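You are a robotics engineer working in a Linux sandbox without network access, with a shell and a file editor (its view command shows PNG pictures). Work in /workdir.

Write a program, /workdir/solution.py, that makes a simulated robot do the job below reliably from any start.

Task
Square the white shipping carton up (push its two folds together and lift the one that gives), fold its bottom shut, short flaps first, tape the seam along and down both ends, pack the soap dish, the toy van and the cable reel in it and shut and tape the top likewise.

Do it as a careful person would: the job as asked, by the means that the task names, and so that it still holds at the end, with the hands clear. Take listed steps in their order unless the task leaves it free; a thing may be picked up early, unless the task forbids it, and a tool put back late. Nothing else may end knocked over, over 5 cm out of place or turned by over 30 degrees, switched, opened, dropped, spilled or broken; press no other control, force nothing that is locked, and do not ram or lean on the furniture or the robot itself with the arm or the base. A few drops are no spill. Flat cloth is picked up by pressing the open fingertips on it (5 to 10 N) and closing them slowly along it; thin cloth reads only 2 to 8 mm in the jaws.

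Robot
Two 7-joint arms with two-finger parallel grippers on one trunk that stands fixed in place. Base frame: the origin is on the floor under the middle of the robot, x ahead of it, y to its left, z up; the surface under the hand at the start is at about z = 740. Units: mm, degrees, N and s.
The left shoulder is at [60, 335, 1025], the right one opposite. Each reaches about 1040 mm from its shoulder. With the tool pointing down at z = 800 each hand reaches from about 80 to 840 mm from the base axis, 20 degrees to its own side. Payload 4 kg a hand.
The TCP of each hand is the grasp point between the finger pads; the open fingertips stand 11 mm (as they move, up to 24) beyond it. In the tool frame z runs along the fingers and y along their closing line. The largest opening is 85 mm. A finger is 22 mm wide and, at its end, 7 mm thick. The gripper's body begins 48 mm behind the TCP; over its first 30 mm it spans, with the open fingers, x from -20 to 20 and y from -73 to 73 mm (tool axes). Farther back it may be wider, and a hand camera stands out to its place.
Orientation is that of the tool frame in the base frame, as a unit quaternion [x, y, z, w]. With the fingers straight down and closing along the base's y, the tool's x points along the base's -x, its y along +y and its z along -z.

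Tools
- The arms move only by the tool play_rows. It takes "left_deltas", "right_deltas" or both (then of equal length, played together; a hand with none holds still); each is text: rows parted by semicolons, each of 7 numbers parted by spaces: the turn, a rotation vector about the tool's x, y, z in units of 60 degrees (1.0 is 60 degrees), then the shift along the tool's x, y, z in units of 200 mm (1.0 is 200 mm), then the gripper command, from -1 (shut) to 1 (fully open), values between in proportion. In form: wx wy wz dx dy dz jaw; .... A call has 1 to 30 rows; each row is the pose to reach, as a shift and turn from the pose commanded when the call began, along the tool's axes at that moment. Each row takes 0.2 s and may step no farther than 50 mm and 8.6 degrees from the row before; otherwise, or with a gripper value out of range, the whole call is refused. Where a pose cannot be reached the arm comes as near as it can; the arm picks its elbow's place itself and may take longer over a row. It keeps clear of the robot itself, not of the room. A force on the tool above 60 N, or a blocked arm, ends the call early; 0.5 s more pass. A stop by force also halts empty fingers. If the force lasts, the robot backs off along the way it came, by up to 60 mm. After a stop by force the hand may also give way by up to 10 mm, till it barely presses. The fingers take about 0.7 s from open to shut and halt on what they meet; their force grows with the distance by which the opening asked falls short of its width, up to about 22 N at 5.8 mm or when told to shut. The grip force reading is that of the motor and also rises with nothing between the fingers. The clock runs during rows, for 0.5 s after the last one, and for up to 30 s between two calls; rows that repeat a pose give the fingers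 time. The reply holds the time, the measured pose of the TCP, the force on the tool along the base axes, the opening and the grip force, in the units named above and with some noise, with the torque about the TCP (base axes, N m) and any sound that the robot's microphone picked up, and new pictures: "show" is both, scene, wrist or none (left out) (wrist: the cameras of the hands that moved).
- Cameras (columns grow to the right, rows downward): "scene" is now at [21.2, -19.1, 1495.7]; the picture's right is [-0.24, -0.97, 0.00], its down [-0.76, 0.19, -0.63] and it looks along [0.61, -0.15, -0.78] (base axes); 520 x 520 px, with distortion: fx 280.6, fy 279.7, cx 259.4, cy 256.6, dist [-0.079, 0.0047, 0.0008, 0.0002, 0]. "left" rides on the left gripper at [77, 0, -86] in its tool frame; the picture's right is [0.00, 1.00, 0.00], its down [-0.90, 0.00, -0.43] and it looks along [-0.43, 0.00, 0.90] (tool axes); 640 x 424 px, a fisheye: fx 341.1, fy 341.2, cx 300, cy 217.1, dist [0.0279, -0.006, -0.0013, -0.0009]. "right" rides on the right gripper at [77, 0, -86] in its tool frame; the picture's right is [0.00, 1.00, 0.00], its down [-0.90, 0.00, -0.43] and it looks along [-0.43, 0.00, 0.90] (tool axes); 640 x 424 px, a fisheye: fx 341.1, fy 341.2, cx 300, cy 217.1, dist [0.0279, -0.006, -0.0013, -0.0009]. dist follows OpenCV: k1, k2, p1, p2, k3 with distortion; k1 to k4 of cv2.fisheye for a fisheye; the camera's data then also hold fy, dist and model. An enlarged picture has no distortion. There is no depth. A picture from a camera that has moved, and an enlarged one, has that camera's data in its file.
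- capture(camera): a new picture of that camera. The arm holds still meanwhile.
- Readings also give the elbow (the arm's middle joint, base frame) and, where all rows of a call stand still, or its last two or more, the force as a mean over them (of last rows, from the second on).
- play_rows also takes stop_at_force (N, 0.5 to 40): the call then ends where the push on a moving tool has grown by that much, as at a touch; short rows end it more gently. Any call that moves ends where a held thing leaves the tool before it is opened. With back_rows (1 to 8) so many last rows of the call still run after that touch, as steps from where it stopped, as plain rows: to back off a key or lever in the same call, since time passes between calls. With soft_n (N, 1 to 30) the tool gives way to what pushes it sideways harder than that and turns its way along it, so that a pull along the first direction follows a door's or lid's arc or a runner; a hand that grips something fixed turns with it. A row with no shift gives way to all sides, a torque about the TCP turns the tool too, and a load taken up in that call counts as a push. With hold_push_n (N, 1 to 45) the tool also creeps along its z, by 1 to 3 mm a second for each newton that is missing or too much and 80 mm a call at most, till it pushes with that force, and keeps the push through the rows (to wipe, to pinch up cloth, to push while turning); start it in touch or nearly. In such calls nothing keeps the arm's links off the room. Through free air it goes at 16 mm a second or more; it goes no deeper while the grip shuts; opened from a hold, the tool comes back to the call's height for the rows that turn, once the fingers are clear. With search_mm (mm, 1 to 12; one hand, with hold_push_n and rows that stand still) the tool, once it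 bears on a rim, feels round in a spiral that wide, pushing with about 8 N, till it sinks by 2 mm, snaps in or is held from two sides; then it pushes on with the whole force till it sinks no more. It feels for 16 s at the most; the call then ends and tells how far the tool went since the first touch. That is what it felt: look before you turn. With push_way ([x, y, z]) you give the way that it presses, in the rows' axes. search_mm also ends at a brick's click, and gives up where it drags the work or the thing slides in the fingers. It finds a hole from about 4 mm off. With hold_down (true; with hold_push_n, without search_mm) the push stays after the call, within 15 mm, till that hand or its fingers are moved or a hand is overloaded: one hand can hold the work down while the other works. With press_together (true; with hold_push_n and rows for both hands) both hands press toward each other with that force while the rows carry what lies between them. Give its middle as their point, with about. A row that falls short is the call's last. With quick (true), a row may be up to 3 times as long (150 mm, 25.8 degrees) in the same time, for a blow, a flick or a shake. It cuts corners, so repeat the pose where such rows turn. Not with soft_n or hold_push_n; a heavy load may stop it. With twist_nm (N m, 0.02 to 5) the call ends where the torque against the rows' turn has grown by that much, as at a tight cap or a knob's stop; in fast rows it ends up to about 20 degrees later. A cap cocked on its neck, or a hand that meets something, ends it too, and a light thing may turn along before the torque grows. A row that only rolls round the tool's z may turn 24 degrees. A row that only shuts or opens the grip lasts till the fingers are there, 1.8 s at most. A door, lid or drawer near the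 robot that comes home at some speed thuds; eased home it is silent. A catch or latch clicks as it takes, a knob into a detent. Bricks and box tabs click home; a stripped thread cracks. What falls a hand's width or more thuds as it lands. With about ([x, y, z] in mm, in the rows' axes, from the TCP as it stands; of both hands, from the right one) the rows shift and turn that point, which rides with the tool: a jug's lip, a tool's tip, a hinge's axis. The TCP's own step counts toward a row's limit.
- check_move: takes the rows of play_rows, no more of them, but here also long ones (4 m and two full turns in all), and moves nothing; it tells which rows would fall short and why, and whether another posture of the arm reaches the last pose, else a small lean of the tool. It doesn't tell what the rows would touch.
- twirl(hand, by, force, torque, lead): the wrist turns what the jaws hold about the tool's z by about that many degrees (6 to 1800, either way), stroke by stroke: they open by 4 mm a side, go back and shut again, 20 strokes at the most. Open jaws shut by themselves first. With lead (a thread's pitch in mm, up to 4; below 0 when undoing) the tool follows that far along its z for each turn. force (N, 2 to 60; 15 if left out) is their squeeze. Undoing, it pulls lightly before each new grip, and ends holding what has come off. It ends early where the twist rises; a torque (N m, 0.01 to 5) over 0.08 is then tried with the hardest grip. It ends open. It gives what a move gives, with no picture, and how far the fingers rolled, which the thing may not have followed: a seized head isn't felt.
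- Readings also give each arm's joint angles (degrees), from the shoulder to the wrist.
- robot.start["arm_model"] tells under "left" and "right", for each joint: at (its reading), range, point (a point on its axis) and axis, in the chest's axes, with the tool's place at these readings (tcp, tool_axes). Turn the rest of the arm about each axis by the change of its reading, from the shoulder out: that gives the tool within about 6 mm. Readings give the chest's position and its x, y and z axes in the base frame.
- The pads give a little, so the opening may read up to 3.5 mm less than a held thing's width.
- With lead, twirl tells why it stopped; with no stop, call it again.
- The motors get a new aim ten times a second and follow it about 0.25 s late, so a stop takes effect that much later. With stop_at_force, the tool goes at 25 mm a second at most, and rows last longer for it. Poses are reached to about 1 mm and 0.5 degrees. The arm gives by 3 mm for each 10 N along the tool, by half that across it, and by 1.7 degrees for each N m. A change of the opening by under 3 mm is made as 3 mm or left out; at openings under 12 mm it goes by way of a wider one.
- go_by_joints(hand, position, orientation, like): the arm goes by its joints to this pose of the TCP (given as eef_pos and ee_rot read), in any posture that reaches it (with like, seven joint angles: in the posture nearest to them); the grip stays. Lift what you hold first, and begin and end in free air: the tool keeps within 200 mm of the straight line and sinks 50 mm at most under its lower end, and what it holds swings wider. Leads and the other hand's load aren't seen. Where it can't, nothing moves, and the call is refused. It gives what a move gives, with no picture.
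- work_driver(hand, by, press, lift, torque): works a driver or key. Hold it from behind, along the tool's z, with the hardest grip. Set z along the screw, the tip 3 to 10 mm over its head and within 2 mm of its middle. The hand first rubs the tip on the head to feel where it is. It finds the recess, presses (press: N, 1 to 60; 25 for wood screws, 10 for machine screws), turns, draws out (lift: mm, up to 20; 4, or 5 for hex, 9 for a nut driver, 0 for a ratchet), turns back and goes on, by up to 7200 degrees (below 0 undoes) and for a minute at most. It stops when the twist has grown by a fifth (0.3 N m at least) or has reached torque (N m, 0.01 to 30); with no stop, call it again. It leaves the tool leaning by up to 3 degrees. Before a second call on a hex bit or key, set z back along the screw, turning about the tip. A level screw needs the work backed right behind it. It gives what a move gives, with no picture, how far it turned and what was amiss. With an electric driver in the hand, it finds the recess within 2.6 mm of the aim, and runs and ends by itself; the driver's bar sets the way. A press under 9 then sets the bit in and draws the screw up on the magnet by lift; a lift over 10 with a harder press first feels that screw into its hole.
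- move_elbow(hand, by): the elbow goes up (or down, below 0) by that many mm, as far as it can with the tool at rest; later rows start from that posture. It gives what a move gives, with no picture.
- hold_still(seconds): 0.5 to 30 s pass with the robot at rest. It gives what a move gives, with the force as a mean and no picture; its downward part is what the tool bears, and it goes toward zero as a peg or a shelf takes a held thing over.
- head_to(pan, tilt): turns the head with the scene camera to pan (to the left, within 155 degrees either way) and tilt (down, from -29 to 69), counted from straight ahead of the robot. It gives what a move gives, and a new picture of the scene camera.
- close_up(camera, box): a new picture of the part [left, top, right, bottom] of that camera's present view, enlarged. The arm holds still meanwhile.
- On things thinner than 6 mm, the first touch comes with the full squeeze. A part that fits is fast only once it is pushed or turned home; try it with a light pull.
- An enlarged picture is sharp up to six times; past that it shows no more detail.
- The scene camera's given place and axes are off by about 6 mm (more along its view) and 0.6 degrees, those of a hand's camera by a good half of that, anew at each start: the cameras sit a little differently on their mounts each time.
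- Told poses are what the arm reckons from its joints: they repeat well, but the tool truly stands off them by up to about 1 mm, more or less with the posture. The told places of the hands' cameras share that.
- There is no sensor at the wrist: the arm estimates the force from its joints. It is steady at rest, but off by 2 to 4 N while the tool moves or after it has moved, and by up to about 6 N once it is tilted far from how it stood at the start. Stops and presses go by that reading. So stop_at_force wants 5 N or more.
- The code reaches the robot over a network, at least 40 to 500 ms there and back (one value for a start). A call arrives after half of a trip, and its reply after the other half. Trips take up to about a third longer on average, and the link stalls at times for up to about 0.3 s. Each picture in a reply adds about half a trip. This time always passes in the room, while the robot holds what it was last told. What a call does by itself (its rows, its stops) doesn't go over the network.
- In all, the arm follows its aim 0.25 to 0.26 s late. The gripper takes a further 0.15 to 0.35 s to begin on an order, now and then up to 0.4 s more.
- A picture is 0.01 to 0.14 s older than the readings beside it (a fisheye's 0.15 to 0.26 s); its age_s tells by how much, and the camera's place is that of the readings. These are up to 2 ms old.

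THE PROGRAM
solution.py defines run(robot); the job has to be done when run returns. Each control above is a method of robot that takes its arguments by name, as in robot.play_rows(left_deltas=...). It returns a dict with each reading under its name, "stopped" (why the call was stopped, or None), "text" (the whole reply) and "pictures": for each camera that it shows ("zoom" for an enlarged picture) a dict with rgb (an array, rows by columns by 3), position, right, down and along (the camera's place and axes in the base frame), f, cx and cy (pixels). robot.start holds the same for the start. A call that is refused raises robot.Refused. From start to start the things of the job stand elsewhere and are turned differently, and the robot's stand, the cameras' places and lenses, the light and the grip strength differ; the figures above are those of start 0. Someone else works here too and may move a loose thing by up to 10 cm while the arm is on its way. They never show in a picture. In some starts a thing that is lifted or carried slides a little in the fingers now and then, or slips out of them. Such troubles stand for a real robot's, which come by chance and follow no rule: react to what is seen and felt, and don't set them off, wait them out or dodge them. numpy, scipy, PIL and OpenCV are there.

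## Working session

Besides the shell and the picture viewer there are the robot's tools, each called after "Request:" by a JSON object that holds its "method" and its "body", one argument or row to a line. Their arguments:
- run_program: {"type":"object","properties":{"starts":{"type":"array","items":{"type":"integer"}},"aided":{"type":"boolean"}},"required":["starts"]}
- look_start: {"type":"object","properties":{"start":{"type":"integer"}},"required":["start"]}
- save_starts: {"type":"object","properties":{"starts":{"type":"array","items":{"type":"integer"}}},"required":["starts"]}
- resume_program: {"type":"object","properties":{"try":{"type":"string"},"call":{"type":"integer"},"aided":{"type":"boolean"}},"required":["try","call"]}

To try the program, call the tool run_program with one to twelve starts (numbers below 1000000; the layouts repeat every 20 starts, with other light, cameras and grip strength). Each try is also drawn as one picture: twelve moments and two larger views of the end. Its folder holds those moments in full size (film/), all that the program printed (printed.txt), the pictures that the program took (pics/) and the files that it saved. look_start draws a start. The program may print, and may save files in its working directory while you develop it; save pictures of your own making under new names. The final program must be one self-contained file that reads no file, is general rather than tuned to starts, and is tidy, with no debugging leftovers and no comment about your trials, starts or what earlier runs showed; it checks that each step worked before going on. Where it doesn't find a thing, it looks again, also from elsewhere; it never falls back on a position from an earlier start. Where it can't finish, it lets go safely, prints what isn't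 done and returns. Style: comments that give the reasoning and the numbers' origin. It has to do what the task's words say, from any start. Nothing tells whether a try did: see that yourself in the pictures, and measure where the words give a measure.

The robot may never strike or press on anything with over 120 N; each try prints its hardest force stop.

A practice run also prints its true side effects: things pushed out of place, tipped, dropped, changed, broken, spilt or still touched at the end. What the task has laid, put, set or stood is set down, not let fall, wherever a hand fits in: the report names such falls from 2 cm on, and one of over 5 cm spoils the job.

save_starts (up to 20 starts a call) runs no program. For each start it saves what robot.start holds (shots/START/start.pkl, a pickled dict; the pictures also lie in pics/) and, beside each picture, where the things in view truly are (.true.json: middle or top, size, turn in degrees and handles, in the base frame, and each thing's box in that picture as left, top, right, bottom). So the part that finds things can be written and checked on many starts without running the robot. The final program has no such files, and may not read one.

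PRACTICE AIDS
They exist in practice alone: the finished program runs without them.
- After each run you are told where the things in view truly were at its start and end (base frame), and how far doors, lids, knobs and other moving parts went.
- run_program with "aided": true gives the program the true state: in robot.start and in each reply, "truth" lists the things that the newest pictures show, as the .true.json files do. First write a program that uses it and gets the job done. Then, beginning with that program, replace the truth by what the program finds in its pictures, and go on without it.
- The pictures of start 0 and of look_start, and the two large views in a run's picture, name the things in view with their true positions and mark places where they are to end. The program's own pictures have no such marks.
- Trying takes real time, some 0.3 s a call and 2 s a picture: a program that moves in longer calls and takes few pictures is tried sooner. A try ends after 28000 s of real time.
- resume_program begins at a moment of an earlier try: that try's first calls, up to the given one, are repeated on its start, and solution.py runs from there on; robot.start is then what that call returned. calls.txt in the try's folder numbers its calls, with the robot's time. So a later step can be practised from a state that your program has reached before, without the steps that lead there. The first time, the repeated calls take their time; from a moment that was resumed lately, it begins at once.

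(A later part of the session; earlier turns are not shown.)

Request:
{"method": "run_program", "body": {
  "starts": [10,4,7,1,2,3,5,6,8,9,11,12],
  "aided": true
}}

```text
start 10: the program ran to its end; ended at 807 s after 385 calls; force stops 0; side effects: order gun is still touched; picture: runs/042_start10/film.png
truly, at the start (base frame, mm): soap dish middle [473.0, -321.0, 760.0], turned 70.0 degrees; white shipping carton inside top [370.0, 29.0, 813.0], turned -88.0 degrees; toy van middle [553.0, -350.0, 767.0], turned 70.0 degrees; cable reel middle [624.0, -375.0, 764.0], turned 70.0 degrees; white shipping carton left top flap middle [496.0, 63.0, 748.0], turned to 0.0 degrees (shut 90.0, open 0.0); white shipping carton front top flap middle [501.0, 33.0, 742.0], turned to 0.0 degrees (shut 90.0, open 0.0); white shipping carton left wall middle [413.0, 61.0, 748.0], turned to 2.0 degrees (shut 90.0, open 0.0); carton leaflet middle [786.0, 23.0, 873.0], turned -89.0 degrees; picking board middle [553.0, -350.0, 744.0], turned 70.0 degrees; white shipping carton back top flap middle [505.0, -107.0, 751.0], turned to 0.0 degrees (shut 90.0, open 0.0); white shipping carton right wall middle [419.0, -140.0, 744.0], turned to 2.0 degrees (shut 90.0, open 0.0); white shipping carton left bottom flap middle [331.0, 58.0, 748.0], turned to 0.0 degrees (shut 90.0, open 0.0); blue tape gun middle [456.0, 313.0, 769.0], turned -23.0 degrees; white shipping carton back wall middle [418.0, -109.0, 751.0], turned to 178.0 degrees (shut 90.0, open 0.0); white shipping carton front bottom flap middle [328.0, 28.0, 742.0], turned to 0.0 degrees (shut 90.0, open 0.0); white shipping carton right bottom flap middle [337.0, -142.0, 744.0], turned to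 -0.0 degrees (shut 90.0, open 0.0)
truly, at the end (base frame, mm): white shipping carton middle [462.0, 12.0, 792.0], turned -138.0 degrees; blue tape gun middle [458.0, 277.0, 1264.0], turned -136.0 degrees
truly, parts that move: white shipping carton left top flap turns from 90 (shut) to 0 (open) degrees: 0 at the start, 0 to 147.2 on the way, 90 at the end; white shipping carton front top flap turns from 90 (shut) to 0 (open) degrees: 0 at the start, -76 to 90.4 on the way, 90.3 at the end; white shipping carton left wall turns from 90 (shut) to 0 (open) degrees: 2 at the start, 2 to 135 on the way, 87.2 at the end; white shipping carton back top flap turns from 90 (shut) to 0 (open) degrees: 0 at the start, -74.7 to 90.3 on the way, 90.3 at the end; white shipping carton right wall turns from 90 (shut) to 0 (open) degrees: 2 at the start, 2 to 135 on the way, 87.2 at the end; white shipping carton left bottom flap turns from 90 (shut) to 0 (open) degrees: 0 at the start, 0 to 147.3 on the way, 89.7 at the end; white shipping carton back wall turns from 90 (shut) to 0 (open) degrees: 178 at the start, 45 to 178 on the way, 92.8 at the end; white shipping carton front bottom flap turns from 90 (shut) to 0 (open) degrees: 0 at the start, 0 to 90.3 on the way, 90.2 at the end
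Trouble: go_by_joints was refused: it found no way there; nothing moved
Trouble: go_by_joints was refused: it found no way there; nothing moved
Trouble: go_by_joints was refused: it found no way there; nothing moved
Trouble: left hand out of reach, approached as far as the arm can: row 4 (row 4: joint 3, 7 at its end (1 is at the shoulder); short by 10.0 mm and 0.0 degrees)
Trouble: left hand out of reach, approached as far as the arm can: row 3 (row 3: joint 3, 7 at its end (1 is at the shoulder); short by 10.0 mm and 0.0 degrees)
FAIL 14 tape the top

start 4: the program ran to its end; ended at 858 s after 397 calls; force stops 0; side effects: order gun is still touched; picture: runs/042_start4/film.png
truly, at the start (base frame, mm): soap dish middle [461.0, -168.0, 760.0], turned 7.0 degrees; white shipping carton inside top [296.0, 180.0, 813.0], turned -90.0 degrees; toy van middle [470.0, -252.0, 767.0], turned 7.0 degrees; cable reel middle [479.0, -327.0, 764.0], turned 7.0 degrees; white shipping carton left top flap middle [423.0, 211.0, 748.0], turned to 0.0 degrees (shut 90.0, open 0.0); white shipping carton front top flap middle [427.0, 181.0, 742.0], turned to 0.0 degrees (shut 90.0, open 0.0); white shipping carton left wall middle [341.0, 211.0, 748.0], turned to 2.0 degrees (shut 90.0, open 0.0); carton leaflet middle [692.0, 93.0, 873.0], turned -92.0 degrees; blue tape gun middle [434.0, 423.0, 769.0], turned -14.0 degrees; picking board middle [470.0, -252.0, 744.0], turned 7.0 degrees; white shipping carton back top flap middle [428.0, 41.0, 751.0], turned to 0.0 degrees (shut 90.0, open 0.0); white shipping carton right top flap middle [425.0, 11.0, 744.0], turned to -0.0 degrees (shut 90.0, open 0.0); white shipping carton left bottom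 flap middle [258.0, 210.0, 748.0], turned to 0.0 degrees (shut 90.0, open 0.0); white shipping carton back wall middle [342.0, 41.0, 751.0], turned to 178.0 degrees (shut 90.0, open 0.0); white shipping carton front bottom flap middle [255.0, 180.0, 742.0], turned to 0.0 degrees (shut 90.0, open 0.0); white shipping carton right wall middle [342.0, 10.0, 744.0], turned to 2.0 degrees (shut 90.0, open 0.0)
truly, at the end (base frame, mm): white shipping carton middle [453.0, 13.0, 792.0], turned -137.0 degrees; blue tape gun middle [475.0, 255.0, 1193.0], turned -121.0 degrees; white shipping carton left top flap middle [451.0, 107.0, 839.0], turned to 90.0 degrees (shut 90.0, open 0.0); white shipping carton back top flap middle [375.0, 88.0, 843.0], turned to 90.3 degrees (shut 90.0, open 0.0); white shipping carton left wall middle [476.0, 132.0, 792.0], turned to 87.2 degrees (shut 90.0, open 0.0)
truly, parts that move: white shipping carton left top flap turns from 90 (shut) to 0 (open) degrees: 0 at the start, 0 to 149 on the way, 90 at the end; white shipping carton front top flap turns from 90 (shut) to 0 (open) degrees: 0 at the start, -75.2 to 90.3 on the way, 90.3 at the end; white shipping carton left wall turns from 90 (shut) to 0 (open) degrees: 2 at the start, 2 to 135 on the way, 87.2 at the end; white shipping carton back top flap turns from 90 (shut) to 0 (open) degrees: 0 at the start, -73.1 to 90.3 on the way, 90.3 at the end; white shipping carton right top flap turns from 90 (shut) to 0 (open) degrees: -0 at the start, -0 to 148.3 on the way, 90 at the end; white shipping carton left bottom flap turns from 90 (shut) to 0 (open) degrees: 0 at the start, 0 to 149.2 on the way, 89.7 at the end; white shipping carton back wall turns from 90 (shut) to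 0 (open) degrees: 178 at the start, 45 to 178 on the way, 92.8 at the end; white shipping carton front bottom flap turns from 90 (shut) to 0 (open) degrees: 0 at the start, 0 to 90.3 on the way, 90.1 at the end
Trouble: go_by_joints was refused: it found no way there; nothing moved
Trouble: left hand out of reach, approached as far as the arm can: row 2 (row 2: joint 6, 7 at its end (1 is at the shoulder); short by 11.0 mm and 0.0 degrees)
Trouble: left hand out of reach, approached as far as the arm can: row 2 (row 2: joint 6, 7 at its end (1 is at the shoulder); short by 11.0 mm and 0.0 degrees)
Trouble: left hand out of reach, approached as far as the arm can: row 2 (row 2: joint 6, 7 at its end (1 is at the shoulder); short by 11.0 mm and 0.0 degrees)
Trouble: left hand out of reach, approached as far as the arm can: row 2 (row 2: joint 6, 7 at its end (1 is at the shoulder); short by 11.0 mm and 0.0 degrees)
FAIL 14 tape the top

start 7: the program ran to its end; ended at 834 s after 464 calls; force stops 0; side effects: none; picture: runs/042_start7/film.png
truly, at the start (base frame, mm): soap dish middle [660.0, -284.0, 760.0], turned -122.0 degrees; white shipping carton inside top [370.0, 229.0, 813.0], turned -97.0 degrees; toy van middle [588.0, -240.0, 767.0], turned -122.0 degrees; cable reel middle [524.0, -200.0, 764.0], turned -122.0 degrees; white shipping carton left top flap middle [500.0, 243.0, 748.0], turned to 0.0 degrees (shut 90.0, open 0.0); white shipping carton front top flap middle [500.0, 212.0, 742.0], turned to 0.0 degrees (shut 90.0, open 0.0); white shipping carton left wall middle [418.0, 253.0, 748.0], turned to 2.0 degrees (shut 90.0, open 0.0); white shipping carton left bottom flap middle [337.0, 263.0, 748.0], turned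 to 0.0 degrees (shut 90.0, open 0.0); white shipping carton back top flap middle [483.0, 74.0, 751.0], turned to 0.0 degrees (shut 90.0, open 0.0); carton leaflet middle [729.0, 163.0, 873.0], turned -89.0 degrees; white shipping carton front bottom flap middle [329.0, 234.0, 742.0], turned to 0.0 degrees (shut 90.0, open 0.0); white shipping carton back wall middle [397.0, 84.0, 751.0], turned to 178.0 degrees (shut 90.0, open 0.0); white shipping carton right wall middle [394.0, 54.0, 744.0], turned to 2.0 degrees (shut 90.0, open 0.0); white shipping carton back bottom flap middle [312.0, 95.0, 751.0], turned to 0.0 degrees (shut 90.0, open 0.0); white shipping carton right bottom flap middle [312.0, 65.0, 744.0], turned to -0.0 degrees (shut 90.0, open 0.0); blue tape gun middle [492.0, 495.0, 769.0], turned 9.0 degrees
truly, at the end (base frame, mm): white shipping carton middle [523.0, 109.0, 792.0], turned -89.0 degrees; soap dish middle [469.0, 62.0, 758.0], turned -176.0 degrees; white shipping carton inside top [451.0, 108.0, 748.0], turned -89.0 degrees; toy van middle [463.0, 121.0, 764.0], turned -179.0 degrees; cable reel middle [524.0, -200.0, 764.0], turned -122.0 degrees; white shipping carton left top flap middle [449.0, 206.0, 875.0], turned to -0.0 degrees (shut 90.0, open 0.0); blue tape gun middle [496.0, 501.0, 769.0], turned 9.0 degrees; white shipping carton left wall middle [449.0, 206.0, 792.0], turned to 87.3 degrees (shut 90.0, open 0.0); white shipping carton back top flap middle [357.0, 99.0, 870.0], turned to -40.0 degrees (shut 90.0, open 0.0); white shipping carton right top flap middle [453.0, 3.0, 875.0], turned to 0.0 degrees (shut 90.0, open 0.0); picking board middle [588.0, -240.0, 744.0], turned -122.0 degrees; white shipping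 carton front top flap middle [547.0, 109.0, 870.0], turned to -41.0 degrees (shut 90.0, open 0.0); white shipping carton left bottom flap middle [452.0, 171.0, 746.0], turned to 89.9 degrees (shut 90.0, open 0.0)
truly, parts that move: white shipping carton left top flap turns from 90 (shut) to 0 (open) degrees: 0 at the start, 0 to 0 on the way, -0 at the end; white shipping carton front top flap turns from 90 (shut) to 0 (open) degrees: 0 at the start, -76 to 1.2 on the way, -41 at the end; white shipping carton left wall turns from 90 (shut) to 0 (open) degrees: 2 at the start, 2 to 135 on the way, 87.3 at the end; white shipping carton left bottom flap turns from 90 (shut) to 0 (open) degrees: 0 at the start, 0 to 149.6 on the way, 89.9 at the end; white shipping carton back top flap turns from 90 (shut) to 0 (open) degrees: 0 at the start, -74.6 to 2.6 on the way, -40 at the end; white shipping carton front bottom flap turns from 90 (shut) to 0 (open) degrees: 0 at the start, 0 to 90.3 on the way, 90.2 at the end; white shipping carton back wall turns from 90 (shut) to 0 (open) degrees: 178 at the start, 45 to 178 on the way, 92.7 at the end; white shipping carton right wall turns from 90 (shut) to 0 (open) degrees: 2 at the start, 2 to 135 on the way, 87.3 at the end
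Trouble: the cable reel does not stay in one place
Trouble: the cable reel does not stay in one place
Trouble: the cable reel does not stay in one place
Trouble: the cable reel does not stay in one place
Trouble: the cable reel does not stay in one place
FAIL 11 pack the cable reel

start 1: the program ran to its end; ended at 468 s after 275 calls; force stops 0; side effects: none; picture: runs/042_start1/film.png
truly, at the start (base frame, mm): soap dish middle [546.0, -284.0, 760.0], turned -121.0 degrees; white shipping carton inside top [341.0, 153.0, 813.0], turned -91.0 degrees; toy van middle [473.0, -240.0, 767.0], turned -121.0 degrees; cable reel middle [409.0, -201.0, 764.0], turned -121.0 degrees; picking board middle [473.0, -240.0, 744.0], turned -121.0 degrees; white shipping carton left top flap middle [469.0, 181.0, 748.0], turned to 0.0 degrees (shut 90.0, open 0.0); white shipping carton front top flap middle [472.0, 150.0, 742.0], turned to 0.0 degrees (shut 90.0, open 0.0); white shipping carton left wall middle [386.0, 182.0, 748.0], turned to 2.0 degrees (shut 90.0, open 0.0); white shipping carton right top flap middle [464.0, -20.0, 744.0], turned to -0.0 degrees (shut 90.0, open 0.0); white shipping carton back top flap middle [469.0, 10.0, 751.0], turned to 0.0 degrees (shut 90.0, open 0.0); blue tape gun middle [447.0, 438.0, 769.0], turned -6.0 degrees; white shipping carton right wall middle [382.0, -18.0, 744.0], turned to 2.0 degrees (shut 90.0, open 0.0); white shipping carton left bottom flap middle [304.0, 184.0, 748.0], turned to 0.0 degrees (shut 90.0, open 0.0); white shipping carton back wall middle [382.0, 12.0, 751.0], turned to 178.0 degrees (shut 90.0, open 0.0); carton leaflet middle [765.0, 146.0, 873.0], turned -83.0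 degrees; white shipping carton front bottom flap middle [299.0, 154.0, 742.0], turned to 0.0 degrees (shut 90.0, open 0.0)
truly, at the end (base frame, mm): white shipping carton middle [455.0, 119.0, 742.0], turned -90.0 degrees; soap dish middle [546.0, -284.0, 760.0], turned -121.0 degrees; toy van middle [473.0, -240.0, 767.0], turned -121.0 degrees; cable reel middle [409.0, -201.0, 764.0], turned -121.0 degrees; blue tape gun middle [447.0, 438.0, 769.0], turned -6.0 degrees; white shipping carton left bottom flap middle [373.0, 211.0, 813.0], turned to -0.0 degrees (shut 90.0, open 0.0); white shipping carton left wall middle [455.0, 211.0, 813.0], turned to 81.8 degrees (shut 90.0, open 0.0); picking board middle [473.0, -240.0, 744.0], turned -121.0 degrees; white shipping carton left top flap middle [538.0, 211.0, 813.0], turned to -0.0 degrees (shut 90.0, open 0.0); white shipping carton back bottom flap middle [369.0, 99.0, 884.0], turned to 0.0 degrees (shut 90.0, open 0.0); white shipping carton back wall middle [455.0, 99.0, 884.0], turned to 98.2 degrees (shut 90.0, open 0.0); white shipping carton back top flap middle [542.0, 99.0, 884.0], turned to 0.0 degrees (shut 90.0, open 0.0); white shipping carton right bottom flap middle [373.0, 7.0, 813.0], turned to 0.0 degrees (shut 90.0, open 0.0); white shipping carton right wall middle [456.0, 7.0, 813.0], turned to 81.8 degrees (shut 90.0, open 0.0)
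truly, parts that move: white shipping carton left top flap turns from 90 (shut) to 0 (open) degrees: 0 at the start, 0 to 0 on the way, -0 at the end; white shipping carton front top flap turns from 90 (shut) to 0 (open) degrees: 0 at the start, 0 to 0.1 on the way, 0.1 at the end; white shipping carton left wall turns from 90 (shut) to 0 (open) degrees: 2 at the start, 2 to 135 on the way, 81.8 at the end; white shipping carton right top flap turns from 90 (shut) to 0 (open) degrees: -0 at the start, -0 to -0 on the way, 0 at the end; white shipping carton back top flap turns from 90 (shut) to 0 (open) degrees: 0 at the start, 0 to 0 on the way, 0 at the end; white shipping carton right wall turns from 90 (shut) to 0 (open) degrees: 2 at the start, 2 to 135 on the way, 81.8 at the end; white shipping carton left bottom flap turns from 90 (shut) to 0 (open) degrees: 0 at the start, 0 to 0 on the way, -0 at the end; white shipping carton back wall turns from 90 (shut) to 0 (open) degrees: 178 at the start, 45 to 178 on the way, 98.2 at the end
Trouble: the carton does not stay in one place
Trouble: the carton does not stay in one place
Trouble: the carton does not stay in one place
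Trouble: the carton does not stay in one place
Trouble: the carton does not stay in one place
FAIL 2 stand it bottom up

start 2: the program ran to its end; ended at 544 s after 285 calls; force stops 0; side effects: none; picture: runs/042_start2/film.png
truly, at the start (base frame, mm): soap dish middle [599.0, -202.0, 760.0], turned -105.0 degrees; white shipping carton inside top [307.0, 175.0, 813.0], turned -80.0 degrees; toy van middle [517.0, -181.0, 767.0], turned -105.0 degrees; cable reel middle [445.0, -162.0, 764.0], turned -105.0 degrees; white shipping carton left top flap middle [427.0, 227.0, 748.0], turned to 0.0 degrees (shut 90.0, open 0.0); white shipping carton front top flap middle [436.0, 198.0, 742.0], turned to 0.0 degrees (shut 90.0, open 0.0); carton leaflet middle [696.0, 157.0, 873.0], turned -90.0 degrees; white shipping carton left wall middle [346.0, 212.0, 748.0], turned to 2.0 degrees (shut 90.0, open 0.0); white shipping carton back top flap middle [460.0, 60.0, 751.0], turned to 0.0 degrees (shut 90.0, open 0.0); picking board middle [517.0, -181.0, 744.0], turned -105.0 degrees; white shipping carton back wall middle [375.0, 45.0, 751.0], turned to 178.0 degrees (shut 90.0, open 0.0); white shipping carton left bottom flap middle [265.0, 198.0, 748.0], turned to 0.0 degrees (shut 90.0, open 0.0); white shipping carton front bottom flap middle [266.0, 168.0, 742.0], turned to 0.0 degrees (shut 90.0, open 0.0); white shipping carton right wall middle [380.0, 15.0, 744.0], turned to 2.0 degrees (shut 90.0, open 0.0); white shipping carton right bottom flap middle [299.0, 1.0, 744.0], turned to -0.0 degrees (shut 90.0, open 0.0); white shipping carton back bottom flap middle [290.0, 30.0, 751.0], turned to 0.0 degrees (shut 90.0,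 open 0.0)
truly, at the end (base frame, mm): white shipping carton middle [362.0, 115.0, 861.0], turned -136.0 degrees; soap dish middle [599.0, -202.0, 760.0], turned -105.0 degrees; white shipping carton inside top [411.0, 63.0, 906.0], turned -136.0 degrees; toy van middle [517.0, -181.0, 767.0], turned -105.0 degrees; cable reel middle [445.0, -162.0, 764.0], turned -105.0 degrees; blue tape gun middle [356.0, 428.0, 767.0], turned 68.0 degrees; white shipping carton front bottom flap middle [381.0, 95.0, 934.0], turned to 52.6 degrees (shut 90.0, open 0.0); white shipping carton left bottom flap middle [456.0, 108.0, 909.0], turned to 88.7 degrees (shut 90.0, open 0.0); white shipping carton left wall middle [483.0, 131.0, 861.0], turned to 87.2 degrees (shut 90.0, open 0.0); white shipping carton back bottom flap middle [436.0, 27.0, 934.0], turned to 52.3 degrees (shut 90.0, open 0.0); white shipping carton right bottom flap middle [362.0, 14.0, 907.0], turned to 91.6 degrees (shut 90.0, open 0.0); picking board middle [517.0, -181.0, 744.0], turned -105.0 degrees; white shipping carton right wall middle [335.0, -9.0, 861.0], turned to 87.2 degrees (shut 90.0, open 0.0); white shipping carton back wall middle [456.0, 7.0, 861.0], turned to 92.8 degrees (shut 90.0, open 0.0); white shipping carton left top flap middle [483.0, 131.0, 779.0], turned to -0.0 degrees (shut 90.0, open 0.0)
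truly, parts that move: white shipping carton left top flap turns from 90 (shut) to 0 (open) degrees: 0 at the start, 0 to 0 on the way, -0 at the end; white shipping carton front top flap turns from 90 (shut) to 0 (open) degrees: 0 at the start, 0 to 1.1 on the way, 1 at the end; white shipping carton left wall turns from 90 (shut) to 0 (open) degrees: 2 at the start, 2 to 135 on the way, 87.2 at the end; white shipping carton back top flap turns from 90 (shut) to 0 (open) degrees: 0 at the start, -0.1 to 0.9 on the way, 0.7 at the end; white shipping carton back wall turns from 90 (shut) to 0 (open) degrees: 178 at the start, 45 to 178 on the way, 92.8 at the end; white shipping carton left bottom flap turns from 90 (shut) to 0 (open) degrees: 0 at the start, 0 to 144.5 on the way, 88.7 at the end; white shipping carton front bottom flap turns from 90 (shut) to 0 (open) degrees: 0 at the start, 0 to 89.8 on the way, 52.6 at the end; white shipping carton right wall turns from 90 (shut) to 0 (open) degrees: 2 at the start, 2 to 135 on the way, 87.2 at the end
Trouble: stopped in row 7 (left hand): the held thing left the tool; the commanded pose is now the measured one
Trouble: the tape gun does not stay in one place
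Trouble: the tape gun does not stay in one place
Trouble: the tape gun does not stay in one place
Trouble: the tape gun does not stay in one place
FAIL 5 tape the bottom

start 3: the program ran to its end; ended at 485 s after 229 calls; force stops 0; side effects: order dish is still touched; picture: runs/042_start3/film.png
truly, at the start (base frame, mm): soap dish middle [691.0, -145.0, 760.0], turned -97.0 degrees; white shipping carton inside top [376.0, 271.0, 813.0], turned -89.0 degrees; toy van middle [607.0, -135.0, 767.0], turned -97.0 degrees; cable reel middle [533.0, -126.0, 764.0], turned -97.0 degrees; blue tape gun middle [471.0, 474.0, 769.0], turned 6.0 degrees; white shipping carton left wall middle [420.0, 302.0, 748.0], turned to 2.0 degrees (shut 90.0, open 0.0); white shipping carton left top flap middle [502.0, 303.0, 748.0], turned to 0.0 degrees (shut 90.0, open 0.0); white shipping carton front top flap middle [507.0, 273.0, 742.0], turned to 0.0 degrees (shut 90.0, open 0.0); white shipping carton left bottom flap middle [338.0, 300.0, 748.0], turned to 0.0 degrees (shut 90.0, open 0.0); white shipping carton front bottom flap middle [334.0, 270.0, 742.0], turned to 0.0 degrees (shut 90.0, open 0.0); white shipping carton back wall middle [423.0, 132.0, 751.0], turned to 178.0 degrees (shut 90.0, open 0.0); white shipping carton back top flap middle [510.0, 133.0, 751.0], turned to 0.0 degrees (shut 90.0, open 0.0); white shipping carton back bottom flap middle [337.0, 130.0, 751.0], turned to 0.0 degrees (shut 90.0, open 0.0); white shipping carton right wall middle [424.0, 101.0, 744.0], turned to 2.0 degrees (shut 90.0, open 0.0); white shipping carton right top flap middle [506.0, 103.0, 744.0], turned to -0.0 degrees (shut 90.0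, open 0.0); white shipping carton right bottom flap middle [341.0, 100.0, 744.0], turned to -0.0 degrees (shut 90.0, open 0.0)
truly, at the end (base frame, mm): white shipping carton middle [535.0, 117.0, 792.0], turned -91.0 degrees; soap dish middle [686.0, -143.0, 1124.0], turned -91.0 degrees; white shipping carton inside top [463.0, 118.0, 748.0], turned -91.0 degrees; toy van middle [607.0, -135.0, 767.0], turned -97.0 degrees; cable reel middle [533.0, -126.0, 764.0], turned -97.0 degrees; white shipping carton right top flap middle [461.0, 13.0, 875.0], turned to -0.0 degrees (shut 90.0, open 0.0); white shipping carton front top flap middle [558.0, 116.0, 870.0], turned to -41.1 degrees (shut 90.0, open 0.0); white shipping carton left top flap middle [465.0, 217.0, 875.0], turned to 0.0 degrees (shut 90.0, open 0.0); picking board middle [607.0, -135.0, 744.0], turned -97.0 degrees; white shipping carton right wall middle [461.0, 13.0, 792.0], turned to 87.5 degrees (shut 90.0, open 0.0)
truly, parts that move: white shipping carton left wall turns from 90 (shut) to 0 (open) degrees: 2 at the start, 2 to 135 on the way, 87.5 at the end; white shipping carton left top flap turns from 90 (shut) to 0 (open) degrees: 0 at the start, 0 to 0 on the way, 0 at the end; white shipping carton front top flap turns from 90 (shut) to 0 (open) degrees: 0 at the start, -75.8 to 1.2 on the way, -41.1 at the end; white shipping carton left bottom flap turns from 90 (shut) to 0 (open) degrees: 0 at the start, 0 to 145.6 on the way, 90 at the end; white shipping carton front bottom flap turns from 90 (shut) to 0 (open) degrees: 0 at the start, -1.5 to 90.4 on the way, 90.3 at the end; white shipping carton back wall turns from 90 (shut) to 0 (open) degrees: 178 at the start, 45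 to 178 on the way, 92.5 at the end; white shipping carton back top flap turns from 90 (shut) to 0 (open) degrees: 0 at the start, -73 to 1.5 on the way, -39.3 at the end; white shipping carton back bottom flap turns from 90 (shut) to 0 (open) degrees: 0 at the start, -1.5 to 90.4 on the way, 90.3 at the end
Trouble: go_by_joints was refused: it found no way there; nothing moved
Trouble: right hand out of reach, approached as far as the arm can: row 3 (row 3: joint 4, 6 at its end (1 is at the shoulder); short by 12.0 mm and 2.0 degrees)
Trouble: right hand out of reach, approached as far as the arm can: row 3 (row 3: joint 4, 6 at its end (1 is at the shoulder); short by 12.0 mm and 2.0 degrees)
Trouble: right hand out of reach, approached as far as the arm can: row 3 (row 3: joint 4, 6 at its end (1 is at the shoulder); short by 12.0 mm and 2.0 degrees)
Trouble: right hand out of reach, approached as far as the arm can: row 3 (row 3: joint 4, 6 at its end (1 is at the shoulder); short by 12.0 mm and 2.0 degrees)
FAIL 9 pack the soap dish

start 5: the program ran to its end; ended at 1040 s after 477 calls; force stops 0; side effects: none; picture: runs/042_start5/film.png
truly, at the start (base frame, mm): soap dish middle [567.0, -134.0, 760.0], turned -61.0 degrees; white shipping carton inside top [409.0, 204.0, 813.0], turned -98.0 degrees; toy van middle [492.0, -175.0, 767.0], turned -61.0 degrees; cable reel middle [426.0, -211.0, 764.0], turned -61.0 degrees; picking board middle [492.0, -175.0, 744.0], turned -61.0 degrees; white shipping carton right top flap middle [512.0, 18.0, 744.0], turned to -0.0 degrees (shut 90.0, open 0.0); blue tape gun middle [508.0, 445.0, 769.0], turned -21.0 degrees; white shipping carton back top flap middle [520.0, 47.0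, 751.0], turned to 0.0 degrees (shut 90.0, open 0.0); white shipping carton right wall middle [430.0, 29.0, 744.0], turned to 2.0 degrees (shut 90.0, open 0.0); white shipping carton back wall middle [434.0, 59.0, 751.0], turned to 178.0 degrees (shut 90.0, open 0.0); white shipping carton left wall middle [457.0, 227.0, 748.0], turned to 2.0 degrees (shut 90.0, open 0.0); white shipping carton left top flap middle [539.0, 216.0, 748.0], turned to 0.0 degrees (shut 90.0, open 0.0); white shipping carton left bottom flap middle [376.0, 239.0, 748.0], turned to 0.0 degrees (shut 90.0, open 0.0); white shipping carton right bottom flap middle [348.0, 40.0, 744.0], turned to -0.0 degrees (shut 90.0, open 0.0); white shipping carton front top flap middle [539.0, 186.0, 742.0], turned to 0.0 degrees (shut 90.0, open 0.0); white shipping carton back bottom flap middle [348.0, 71.0, 751.0], turned to 0.0 degrees (shut 90.0, open 0.0)
truly, at the end (base frame, mm): white shipping carton middle [532.0, 103.0, 792.0], turned -92.0 degrees; soap dish middle [471.0, 39.0, 758.0], turned 180.0 degrees; white shipping carton inside top [460.0, 106.0, 748.0], turned -92.0 degrees; toy van middle [473.0, 98.0, 762.0], turned 178.0 degrees; cable reel middle [426.0, -211.0, 764.0], turned -61.0 degrees; white shipping carton left top flap middle [463.0, 204.0, 875.0], turned to -0.0 degrees (shut 90.0, open 0.0); blue tape gun middle [508.0, 443.0, 769.0], turned -22.0 degrees; white shipping carton left wall middle [463.0, 204.0, 792.0], turned to 87.3 degrees (shut 90.0, open 0.0); picking board middle [492.0, -175.0, 744.0], turned -61.0 degrees; white shipping carton back top flap middle [365.0, 102.0, 870.0], turned to -40.0 degrees (shut 90.0, open 0.0); white shipping carton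 right top flap middle [457.0, 0.0, 875.0], turned to -1.5 degrees (shut 90.0, open 0.0); white shipping carton front top flap middle [555.0, 103.0, 870.0], turned to -41.9 degrees (shut 90.0, open 0.0); white shipping carton left bottom flap middle [463.0, 169.0, 746.0], turned to 89.9 degrees (shut 90.0, open 0.0)
truly, parts that move: white shipping carton right top flap turns from 90 (shut) to 0 (open) degrees: -0 at the start, -1.5 to -0 on the way, -1.5 at the end; white shipping carton back top flap turns from 90 (shut) to 0 (open) degrees: 0 at the start, -73.7 to 3.8 on the way, -40 at the end; white shipping carton right wall turns from 90 (shut) to 0 (open) degrees: 2 at the start, 2 to 135 on the way, 87.3 at the end; white shipping carton back wall turns from 90 (shut) to 0 (open) degrees: 178 at the start, 45 to 178 on the way, 92.7 at the end; white shipping carton left wall turns from 90 (shut) to 0 (open) degrees: 2 at the start, 2 to 135 on the way, 87.3 at the end; white shipping carton left top flap turns from 90 (shut) to 0 (open) degrees: 0 at the start, 0 to 0 on the way, -0 at the end; white shipping carton left bottom flap turns from 90 (shut) to 0 (open) degrees: 0 at the start, 0 to 147.2 on the way, 89.9 at the end; white shipping carton right bottom flap turns from 90 (shut) to 0 (open) degrees: -0 at the start, -0 to 149.4 on the way, 89.9 at the end
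Trouble: the long flaps did not both lie flat
Trouble: the cable reel does not stay in one place
Trouble: the cable reel does not stay in one place
Trouble: the cable reel does not stay in one place
Trouble: the cable reel does not stay in one place
Trouble: the cable reel does not stay in one place
FAIL 11 pack the cable reel

start 6: the program ran to its end; ended at 854 s after 393 calls; force stops 0; side effects: none; picture: runs/042_start6/film.png
truly, at the start (base frame, mm): soap dish middle [435.0, -443.0, 760.0], turned 177.0 degrees; white shipping carton inside top [295.0, 20.0, 813.0], turned -93.0 degrees; toy van middle [440.0, -359.0, 767.0], turned 177.0 degrees; cable reel middle [445.0, -284.0, 764.0], turned 177.0 degrees; white shipping carton left wall middle [341.0, 48.0, 748.0], turned to 2.0 degrees (shut 90.0, open 0.0); white shipping carton left top flap middle [423.0, 43.0, 748.0], turned to 0.0 degrees (shut 90.0, open 0.0); white shipping carton front top flap middle [425.0, 13.0, 742.0], turned to 0.0 degrees (shut 90.0, open 0.0); white shipping carton left bottom flap middle [259.0, 52.0, 748.0], turned to 0.0 degrees (shut 90.0, open 0.0); white shipping carton front bottom flap middle [253.0, 22.0, 742.0], turned to 0.0 degrees (shut 90.0, open 0.0); white shipping carton back wall middle [332.0, -122.0, 751.0], turned to 178.0 degrees (shut 90.0, open 0.0); white shipping carton back top flap middle [418.0, -127.0, 751.0], turned to 0.0 degrees (shut 90.0, open 0.0); picking board middle [440.0, -359.0, 744.0], turned 177.0 degrees; white shipping carton right wall middle [330.0, -152.0, 744.0], turned to 2.0 degrees (shut 90.0, open 0.0); white shipping carton back bottom flap middle [246.0, -117.0, 751.0], turned to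 0.0 degrees (shut 90.0, open 0.0); white shipping carton right top flap middle [413.0, -156.0, 744.0], turned to -0.0 degrees (shut 90.0, open 0.0); white shipping carton right bottom flap middle [248.0, -148.0, 744.0], turned to -0.0 degrees (shut 90.0, open 0.0)
truly, at the end (base frame, mm): white shipping carton middle [462.0, 11.0, 792.0], turned -138.0 degrees; blue tape gun middle [453.0, 356.0, 769.0], turned -6.0 degrees; picking board middle [440.0, -359.0, 744.0], turned 177.0 degrees; white shipping carton left top flap middle [462.0, 105.0, 839.0], turned to 90.0 degrees (shut 90.0, open 0.0); white shipping carton back top flap middle [386.0, 87.0, 843.0], turned to 90.3 degrees (shut 90.0, open 0.0); white shipping carton right top flap middle [362.0, 19.0, 839.0], turned to 90.1 degrees (shut 90.0, open 0.0); white shipping carton left wall middle [488.0, 130.0, 792.0], turned to 87.3 degrees (shut 90.0, open 0.0); white shipping carton back wall middle [362.0, 113.0, 792.0], turned to 92.7 degrees (shut 90.0, open 0.0)
truly, parts that move: white shipping carton left wall turns from 90 (shut) to 0 (open) degrees: 2 at the start, 2 to 135 on the way, 87.3 at the end; white shipping carton left top flap turns from 90 (shut) to 0 (open) degrees: 0 at the start, 0 to 147.1 on the way, 90 at the end; white shipping carton front top flap turns from 90 (shut) to 0 (open) degrees: 0 at the start, -75 to 90.4 on the way, 90.3 at the end; white shipping carton left bottom flap turns from 90 (shut) to 0 (open) degrees: 0 at the start, 0 to 151.3 on the way, 89.7 at the end; white shipping carton front bottom flap turns from 90 (shut) to 0 (open) degrees: 0 at the start, 0 to 90.4 on the way, 90.2 at the end; white shipping carton back wall turns from 90 (shut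) to 0 (open) degrees: 178 at the start, 45 to 178 on the way, 92.7 at the end; white shipping carton back top flap turns from 90 (shut) to 0 (open) degrees: 0 at the start, -74 to 90.3 on the way, 90.3 at the end; white shipping carton right wall turns from 90 (shut) to 0 (open) degrees: 2 at the start, 2 to 135 on the way, 87.3 at the end
END t853

start 8: the program ran to its end; ended at 1025 s after 470 calls; force stops 0; side effects: none; picture: runs/042_start8/film.png
truly, at the start (base frame, mm): soap dish middle [431.0, -410.0, 760.0], turned -170.0 degrees; white shipping carton inside top [395.0, 110.0, 813.0], turned -90.0 degrees; toy van middle [416.0, -326.0, 767.0], turned -170.0 degrees; cable reel middle [402.0, -252.0, 764.0], turned -170.0 degrees; white shipping carton left wall middle [440.0, 140.0, 748.0], turned to 2.0 degrees (shut 90.0, open 0.0); white shipping carton left bottom flap middle [358.0, 140.0, 748.0], turned to 0.0 degrees (shut 90.0, open 0.0); white shipping carton left top flap middle [522.0, 140.0, 748.0], turned to 0.0 degrees (shut 90.0, open 0.0); white shipping carton front bottom flap middle [354.0, 110.0, 742.0], turned to 0.0 degrees (shut 90.0, open 0.0); white shipping carton front top flap middle [526.0, 110.0, 742.0], turned to 0.0 degrees (shut 90.0, open 0.0); white shipping carton back wall middle [440.0, -30.0, 751.0], turned to 178.0 degrees (shut 90.0, open 0.0); blue tape gun middle [490.0, 360.0, 769.0], turned 0.0 degrees; white shipping carton back bottom flap middle [354.0, -30.0, 751.0], turned to 0.0 degrees (shut 90.0, open 0.0); white shipping carton back top flap middle [526.0, -30.0, 751.0], turned to 0.0 degrees (shut 90.0, open 0.0); picking board middle [416.0, -326.0, 744.0],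 turned -170.0 degrees; carton leaflet middle [750.0, 50.0, 873.0], turned -90.0 degrees
truly, at the end (base frame, mm): white shipping carton middle [465.0, 10.0, 792.0], turned -138.0 degrees; picking board middle [416.0, -326.0, 744.0], turned -170.0 degrees; blue tape gun middle [494.0, 358.0, 769.0], turned 1.0 degrees; white shipping carton left top flap middle [465.0, 105.0, 839.0], turned to 90.0 degrees (shut 90.0, open 0.0); white shipping carton back top flap middle [388.0, 86.0, 843.0], turned to 90.3 degrees (shut 90.0, open 0.0); white shipping carton right top flap middle [364.0, 18.0, 839.0], turned to 90.0 degrees (shut 90.0, open 0.0); white shipping carton left wall middle [490.0, 130.0, 792.0], turned to 87.2 degrees (shut 90.0, open 0.0); white shipping carton back wall middle [364.0, 112.0, 792.0], turned to 92.8 degrees (shut 90.0, open 0.0); white shipping carton front top flap middle [441.0, 37.0, 843.0], turned to 90.3 degrees (shut 90.0, open 0.0)
truly, parts that move: white shipping carton left wall turns from 90 (shut) to 0 (open) degrees: 2 at the start, 2 to 135 on the way, 87.2 at the end; white shipping carton left bottom flap turns from 90 (shut) to 0 (open) degrees: 0 at the start, 0 to 149.7 on the way, 89.7 at the end; white shipping carton left top flap turns from 90 (shut) to 0 (open) degrees: 0 at the start, 0 to 147.6 on the way, 90 at the end; white shipping carton front bottom flap turns from 90 (shut) to 0 (open) degrees: 0 at the start, 0 to 90.3 on the way, 90.2 at the end; white shipping carton front top flap turns from 90 (shut) to 0 (open) degrees: 0 at the start, -76.6 to 90.3 on the way, 90.3 at the end; white shipping carton back wall turns from 90 (shut) to 0 (open) degrees: 178 at the start, 45 to 178 on the way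, 92.8 at the end; white shipping carton back bottom flap turns from 90 (shut) to 0 (open) degrees: 0 at the start, 0 to 90.4 on the way, 90 at the end; white shipping carton back top flap turns from 90 (shut) to 0 (open) degrees: 0 at the start, -72 to 90.3 on the way, 90.3 at the end
Trouble: go_by_joints was refused: it found no way there; nothing moved
END t1025

start 9: the program ran to its end; ended at 744 s after 410 calls; force stops 0; side effects: none; picture: runs/042_start9/film.png
truly, at the start (base frame, mm): soap dish middle [558.0, -192.0, 760.0], turned 10.0 degrees; white shipping carton inside top [342.0, 162.0, 813.0], turned -79.0 degrees; toy van middle [572.0, -276.0, 767.0], turned 10.0 degrees; cable reel middle [585.0, -350.0, 764.0], turned 10.0 degrees; white shipping carton left top flap middle [461.0, 217.0, 748.0], turned to 0.0 degrees (shut 90.0, open 0.0); white shipping carton front top flap middle [471.0, 188.0, 742.0], turned to 0.0 degrees (shut 90.0, open 0.0); picking board middle [572.0, -276.0, 744.0], turned 10.0 degrees; white shipping carton left wall middle [380.0, 201.0, 748.0], turned to 2.0 degrees (shut 90.0, open 0.0); blue tape gun middle [474.0, 425.0, 769.0], turned -3.0 degrees; white shipping carton left bottom flap middle [299.0, 185.0, 748.0], turned to 0.0 degrees (shut 90.0, open 0.0); white shipping carton back top flap middle [498.0, 51.0, 751.0], turned to 0.0 degrees (shut 90.0, open 0.0); white shipping carton front bottom flap middle [301.0, 154.0, 742.0], turned to 0.0 degrees (shut 90.0, open 0.0); white shipping carton right top flap middle [500.0, 20.0, 744.0], turned to -0.0 degrees (shut 90.0, open 0.0); white shipping carton right wall middle [419.0, 4.0, 744.0], turned to 2.0 degrees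 (shut 90.0, open 0.0); white shipping carton back wall middle [413.0, 34.0, 751.0], turned to 178.0 degrees (shut 90.0, open 0.0); white shipping carton right bottom flap middle [338.0, -12.0, 744.0], turned to -0.0 degrees (shut 90.0, open 0.0)
truly, at the end (base frame, mm): white shipping carton middle [527.0, 102.0, 792.0], turned -91.0 degrees; soap dish middle [468.0, 37.0, 758.0], turned 179.0 degrees; white shipping carton inside top [455.0, 103.0, 748.0], turned -91.0 degrees; toy van middle [467.0, 98.0, 762.0], turned 180.0 degrees; cable reel middle [564.0, -282.0, 764.0], turned 20.0 degrees; white shipping carton left top flap middle [457.0, 204.0, 875.0], turned to 0.0 degrees (shut 90.0, open 0.0); blue tape gun middle [476.0, 423.0, 769.0], turned -3.0 degrees; white shipping carton left wall middle [457.0, 204.0, 792.0], turned to 88.9 degrees (shut 90.0, open 0.0); picking board middle [572.0, -276.0, 744.0], turned 10.0 degrees; white shipping carton back top flap middle [360.0, 102.0, 871.0], turned to -39.6 degrees (shut 90.0, open 0.0); white shipping carton right top flap middle [453.0, 0.0, 875.0], turned to -1.1 degrees (shut 90.0, open 0.0); white shipping carton front top flap middle [550.0, 102.0, 870.0], turned to -40.5 degrees (shut 90.0, open 0.0); white shipping carton left bottom flap middle [457.0, 168.0, 746.0], turned to 90.1 degrees (shut 90.0, open 0.0)
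truly, parts that move: white shipping carton left top flap turns from 90 (shut) to 0 (open) degrees: 0 at the start, 0 to 0 on the way, 0 at the end; white shipping carton front top flap turns from 90 (shut) to 0 (open) degrees: 0 at the start, -75.1 to 1.5 on the way, -40.5 at the end; white shipping carton left wall turns from 90 (shut) to 0 (open) degrees: 2 at the start, 2 to 135 on the way, 88.9 at the end; white shipping carton left bottom flap turns from 90 (shut) to 0 (open) degrees: 0 at the start, 0 to 142 on the way, 90.1 at the end; white shipping carton back top flap turns from 90 (shut) to 0 (open) degrees: 0 at the start, -73.9 to 2.3 on the way, -39.6 at the end; white shipping carton front bottom flap turns from 90 (shut) to 0 (open) degrees: 0 at the start, 0 to 90.4 on the way, 90.3 at the end; white shipping carton right top flap turns from 90 (shut) to 0 (open) degrees: -0 at the start, -1.1 to -0 on the way, -1.1 at the end; white shipping carton right wall turns from 90 (shut) to 0 (open) degrees: 2 at the start, 2 to 135 on the way, 88.9 at the end
Trouble: the cable reel was not caught
Trouble: the cable reel does not stay in one place
Trouble: the cable reel does not stay in one place
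Trouble: the cable reel does not stay in one place
Trouble: the cable reel does not stay in one place
FAIL 11 pack the cable reel

start 11: the program ran to its end; ended at 945 s after 411 calls; force stops 0; side effects: order gun is still touched; picture: runs/042_start11/film.png
truly, at the start (base frame, mm): white shipping carton middle [415.0, 239.0, 742.0], turned -104.0 degrees; soap dish middle [596.0, -184.0, 760.0], turned -80.0 degrees; white shipping carton inside top [372.0, 250.0, 813.0], turned -104.0 degrees; toy van middle [512.0, -199.0, 767.0], turned -80.0 degrees; cable reel middle [438.0, -211.0, 764.0], turned -80.0 degrees; picking board middle [512.0, -199.0, 744.0], turned -80.0 degrees; blue tape gun middle [444.0, 493.0, 769.0], turned 4.0 degrees; white shipping carton left wall middle [422.0, 268.0, 748.0], turned to 2.0 degrees (shut 90.0, open 0.0); white shipping carton left top flap middle [502.0, 249.0, 748.0], turned to 0.0 degrees (shut 90.0, open 0.0); white shipping carton left bottom flap middle [342.0, 288.0, 748.0], turned to 0.0 degrees (shut 90.0, open 0.0); white shipping carton front top flap middle [499.0, 219.0, 742.0], turned to 0.0 degrees (shut 90.0, open 0.0); white shipping carton right top flap middle [455.0, 54.0, 744.0], turned to -0.0 degrees (shut 90.0, open 0.0); white shipping carton back top flap middle [466.0, 83.0, 751.0], turned to 0.0 degrees (shut 90.0, open 0.0); white shipping carton front bottom flap middle [331.0, 259.0, 742.0], turned to 0.0 degrees (shut 90.0, open 0.0); white shipping carton right wall middle [375.0, 74.0, 744.0], turned to 2.0 degrees (shut 90.0, open 0.0); white shipping carton back wall middle [382.0, 103.0, 751.0], turned to 178.0 degrees (shut 90.0, open 0.0)
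truly, at the end (base frame, mm): white shipping carton middle [462.0, 12.0, 792.0], turned -138.0 degrees; blue tape gun middle [484.0, 275.0, 1198.0], turned -121.0 degrees; white shipping carton left top flap middle [462.0, 106.0, 839.0], turned to 90.1 degrees (shut 90.0, open 0.0); white shipping carton back top flap middle [385.0, 87.0, 843.0], turned to 90.3 degrees (shut 90.0, open 0.0)
truly, parts that move: white shipping carton left wall turns from 90 (shut) to 0 (open) degrees: 2 at the start, 2 to 135 on the way, 87.3 at the end; white shipping carton left top flap turns from 90 (shut) to 0 (open) degrees: 0 at the start, 0 to 149.3 on the way, 90.1 at the end; white shipping carton left bottom flap turns from 90 (shut) to 0 (open) degrees: 0 at the start, 0 to 144.2 on the way, 89.7 at the end; white shipping carton front top flap turns from 90 (shut) to 0 (open) degrees: 0 at the start, -76.7 to 90.4 on the way, 90.3 at the end; white shipping carton right top flap turns from 90 (shut) to 0 (open) degrees: -0 at the start, -0 to 146.9 on the way, 90.2 at the end; white shipping carton back top flap turns from 90 (shut) to 0 (open) degrees: 0 at the start, -74.6 to 90.3 on the way, 90.3 at the end; white shipping carton front bottom flap turns from 90 (shut) to 0 (open) degrees: 0 at the start, 0 to 90.4 on the way, 90.2 at the end; white shipping carton right wall turns from 90 (shut) to 0 (open) degrees: 2 at the start, 2 to 135 on the way, 87.3 at the end
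Trouble: the long flaps did not both lie flat
Trouble: go_by_joints was refused: it found no way there; nothing moved
Trouble: left hand out of reach, approached as far as the arm can: row 2 (row 2: joint 6, 7 at its end (1 is at the shoulder); short by 11.0 mm and 0.0 degrees)
Trouble: left hand out of reach, approached as far as the arm can: row 2 (row 2: joint 6, 7 at its end (1 is at the shoulder); short by 11.0 mm and 0.0 degrees)
Trouble: left hand out of reach, approached as far as the arm can: row 2 (row 2: joint 6, 7 at its end (1 is at the shoulder); short by 11.0 mm and 0.0 degrees)
Trouble: left hand out of reach, approached as far as the arm can: row 2 (row 2: joint 6, 7 at its end (1 is at the shoulder); short by 11.0 mm and 0.0 degrees)
FAIL 14 tape the top

start 12: the program ran to its end; ended at 656 s after 315 calls; force stops 0; side effects: none; picture: runs/042_start12/film.png
truly, at the start (base frame, mm): white shipping carton middle [370.0, 267.0, 742.0], turned -97.0 degrees; soap dish middle [433.0, -96.0, 760.0], turned -8.0 degrees; white shipping carton inside top [326.0, 272.0, 813.0], turned -97.0 degrees; toy van middle [420.0, -180.0, 767.0], turned -8.0 degrees; cable reel middle [410.0, -254.0, 764.0], turned -8.0 degrees; blue tape gun middle [417.0, 470.0, 769.0], turned 5.0 degrees; white shipping carton left top flap middle [456.0, 287.0, 748.0], turned to 0.0 degrees (shut 90.0, open 0.0); white shipping carton left wall middle [374.0, 297.0, 748.0], turned to 2.0 degrees (shut 90.0, open 0.0); white shipping carton front top flap middle [456.0, 257.0, 742.0], turned to 0.0 degrees (shut 90.0, open 0.0); picking board middle [420.0, -180.0, 744.0], turned -8.0 degrees; carton leaflet middle [712.0, 254.0, 873.0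], turned -91.0 degrees; white shipping carton left bottom flap middle [292.0, 307.0, 748.0], turned to 0.0 degrees (shut 90.0, open 0.0); white shipping carton back top flap middle [439.0, 118.0, 751.0], turned to 0.0 degrees (shut 90.0, open 0.0); white shipping carton front bottom flap middle [284.0, 277.0, 742.0], turned to 0.0 degrees (shut 90.0, open 0.0); white shipping carton right wall middle [350.0, 98.0, 744.0], turned to 2.0 degrees (shut 90.0, open 0.0); white shipping carton back wall middle [353.0, 128.0, 751.0], turned to 178.0 degrees (shut 90.0, open 0.0)
truly, at the end (base frame, mm): white shipping carton middle [526.0, 117.0, 792.0], turned -91.0 degrees; soap dish middle [464.0, 86.0, 758.0], turned -179.0 degrees; white shipping carton inside top [454.0, 118.0, 748.0], turned -91.0 degrees; toy van middle [420.0, -180.0, 767.0], turned -8.0 degrees; cable reel middle [410.0, -254.0, 764.0], turned -8.0 degrees; white shipping carton right top flap middle [453.0, 12.0, 875.0], turned to -0.0 degrees (shut 90.0, open 0.0); picking board middle [420.0, -180.0, 744.0], turned -8.0 degrees; white shipping carton right wall middle [453.0, 12.0, 792.0], turned to 87.3 degrees (shut 90.0, open 0.0); white shipping carton left top flap middle [455.0, 216.0, 875.0], turned to 0.0 degrees (shut 90.0, open 0.0); white shipping carton back top flap middle [359.0, 112.0, 870.0], turned to -39.8 degrees (shut 90.0, open 0.0); white shipping carton right bottom flap middle [452.0, 48.0, 746.0], turned to 90.0 degrees (shut 90.0, open 0.0); white shipping carton front top flap middle [549.0, 116.0, 870.0], turned to -40.7 degrees (shut 90.0, open 0.0); white shipping carton back wall middle [382.0, 112.0, 792.0], turned to 92.7 degrees (shut 90.0, open 0.0); white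 shipping carton left wall middle [455.0, 216.0, 792.0], turned to 87.3 degrees (shut 90.0, open 0.0); white shipping carton back bottom flap middle [418.0, 112.0, 742.0], turned to 90.3 degrees (shut 90.0, open 0.0); blue tape gun middle [425.0, 471.0, 769.0], turned 6.0 degrees
truly, parts that move: white shipping carton left top flap turns from 90 (shut) to 0 (open) degrees: 0 at the start, 0 to 0 on the way, 0 at the end; white shipping carton left wall turns from 90 (shut) to 0 (open) degrees: 2 at the start, 2 to 135 on the way, 87.3 at the end; white shipping carton front top flap turns from 90 (shut) to 0 (open) degrees: 0 at the start, -75.1 to 1.6 on the way, -40.7 at the end; white shipping carton left bottom flap turns from 90 (shut) to 0 (open) degrees: 0 at the start, 0 to 147.3 on the way, 90 at the end; white shipping carton back top flap turns from 90 (shut) to 0 (open) degrees: 0 at the start, -73.5 to 1.4 on the way, -39.8 at the end; white shipping carton front bottom flap turns from 90 (shut) to 0 (open) degrees: 0 at the start, 0 to 90.4 on the way, 90.3 at the end; white shipping carton right wall turns from 90 (shut) to 0 (open) degrees: 2 at the start, 2 to 135 on the way, 87.3 at the end; white shipping carton back wall turns from 90 (shut) to 0 (open) degrees: 178 at the start, 45 to 178 on the way, 92.7 at the end
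Trouble: the tape gun does not settle in the hand
Trouble: stopped in row 4 (left hand): the held thing left the tool; the commanded pose is now the measured one
Trouble: right hand out of reach, approached as far as the arm can: row 13 (row 13: joint 6, 7 at its end (1 is at the shoulder); short by 1.0 mm and 5.0 degrees)
Trouble: right hand out of reach, approached as far as the arm can: row 3 (row 3: joint 6, 7 at its end (1 is at the shoulder); short by 10.0 mm and 0.0 degrees)
Trouble: right hand out of reach, approached as far as the arm can: row 3 (row 3: joint 6, 7 at its end (1 is at the shoulder); short by 11.0 mm and 0.0 degrees)
Trouble: right hand out of reach, approached as far as the arm can: row 2 (row 2: joint 6, 7 at its end (1 is at the shoulder); short by 9.0 mm and 0.0 degrees)
Trouble: right hand out of reach, approached as far as the arm can: row 2 (row 2: joint 6, 7 at its end (1 is at the shoulder); short by 10.0 mm and 0.0 degrees)
FAIL 10 pack the toy van
```

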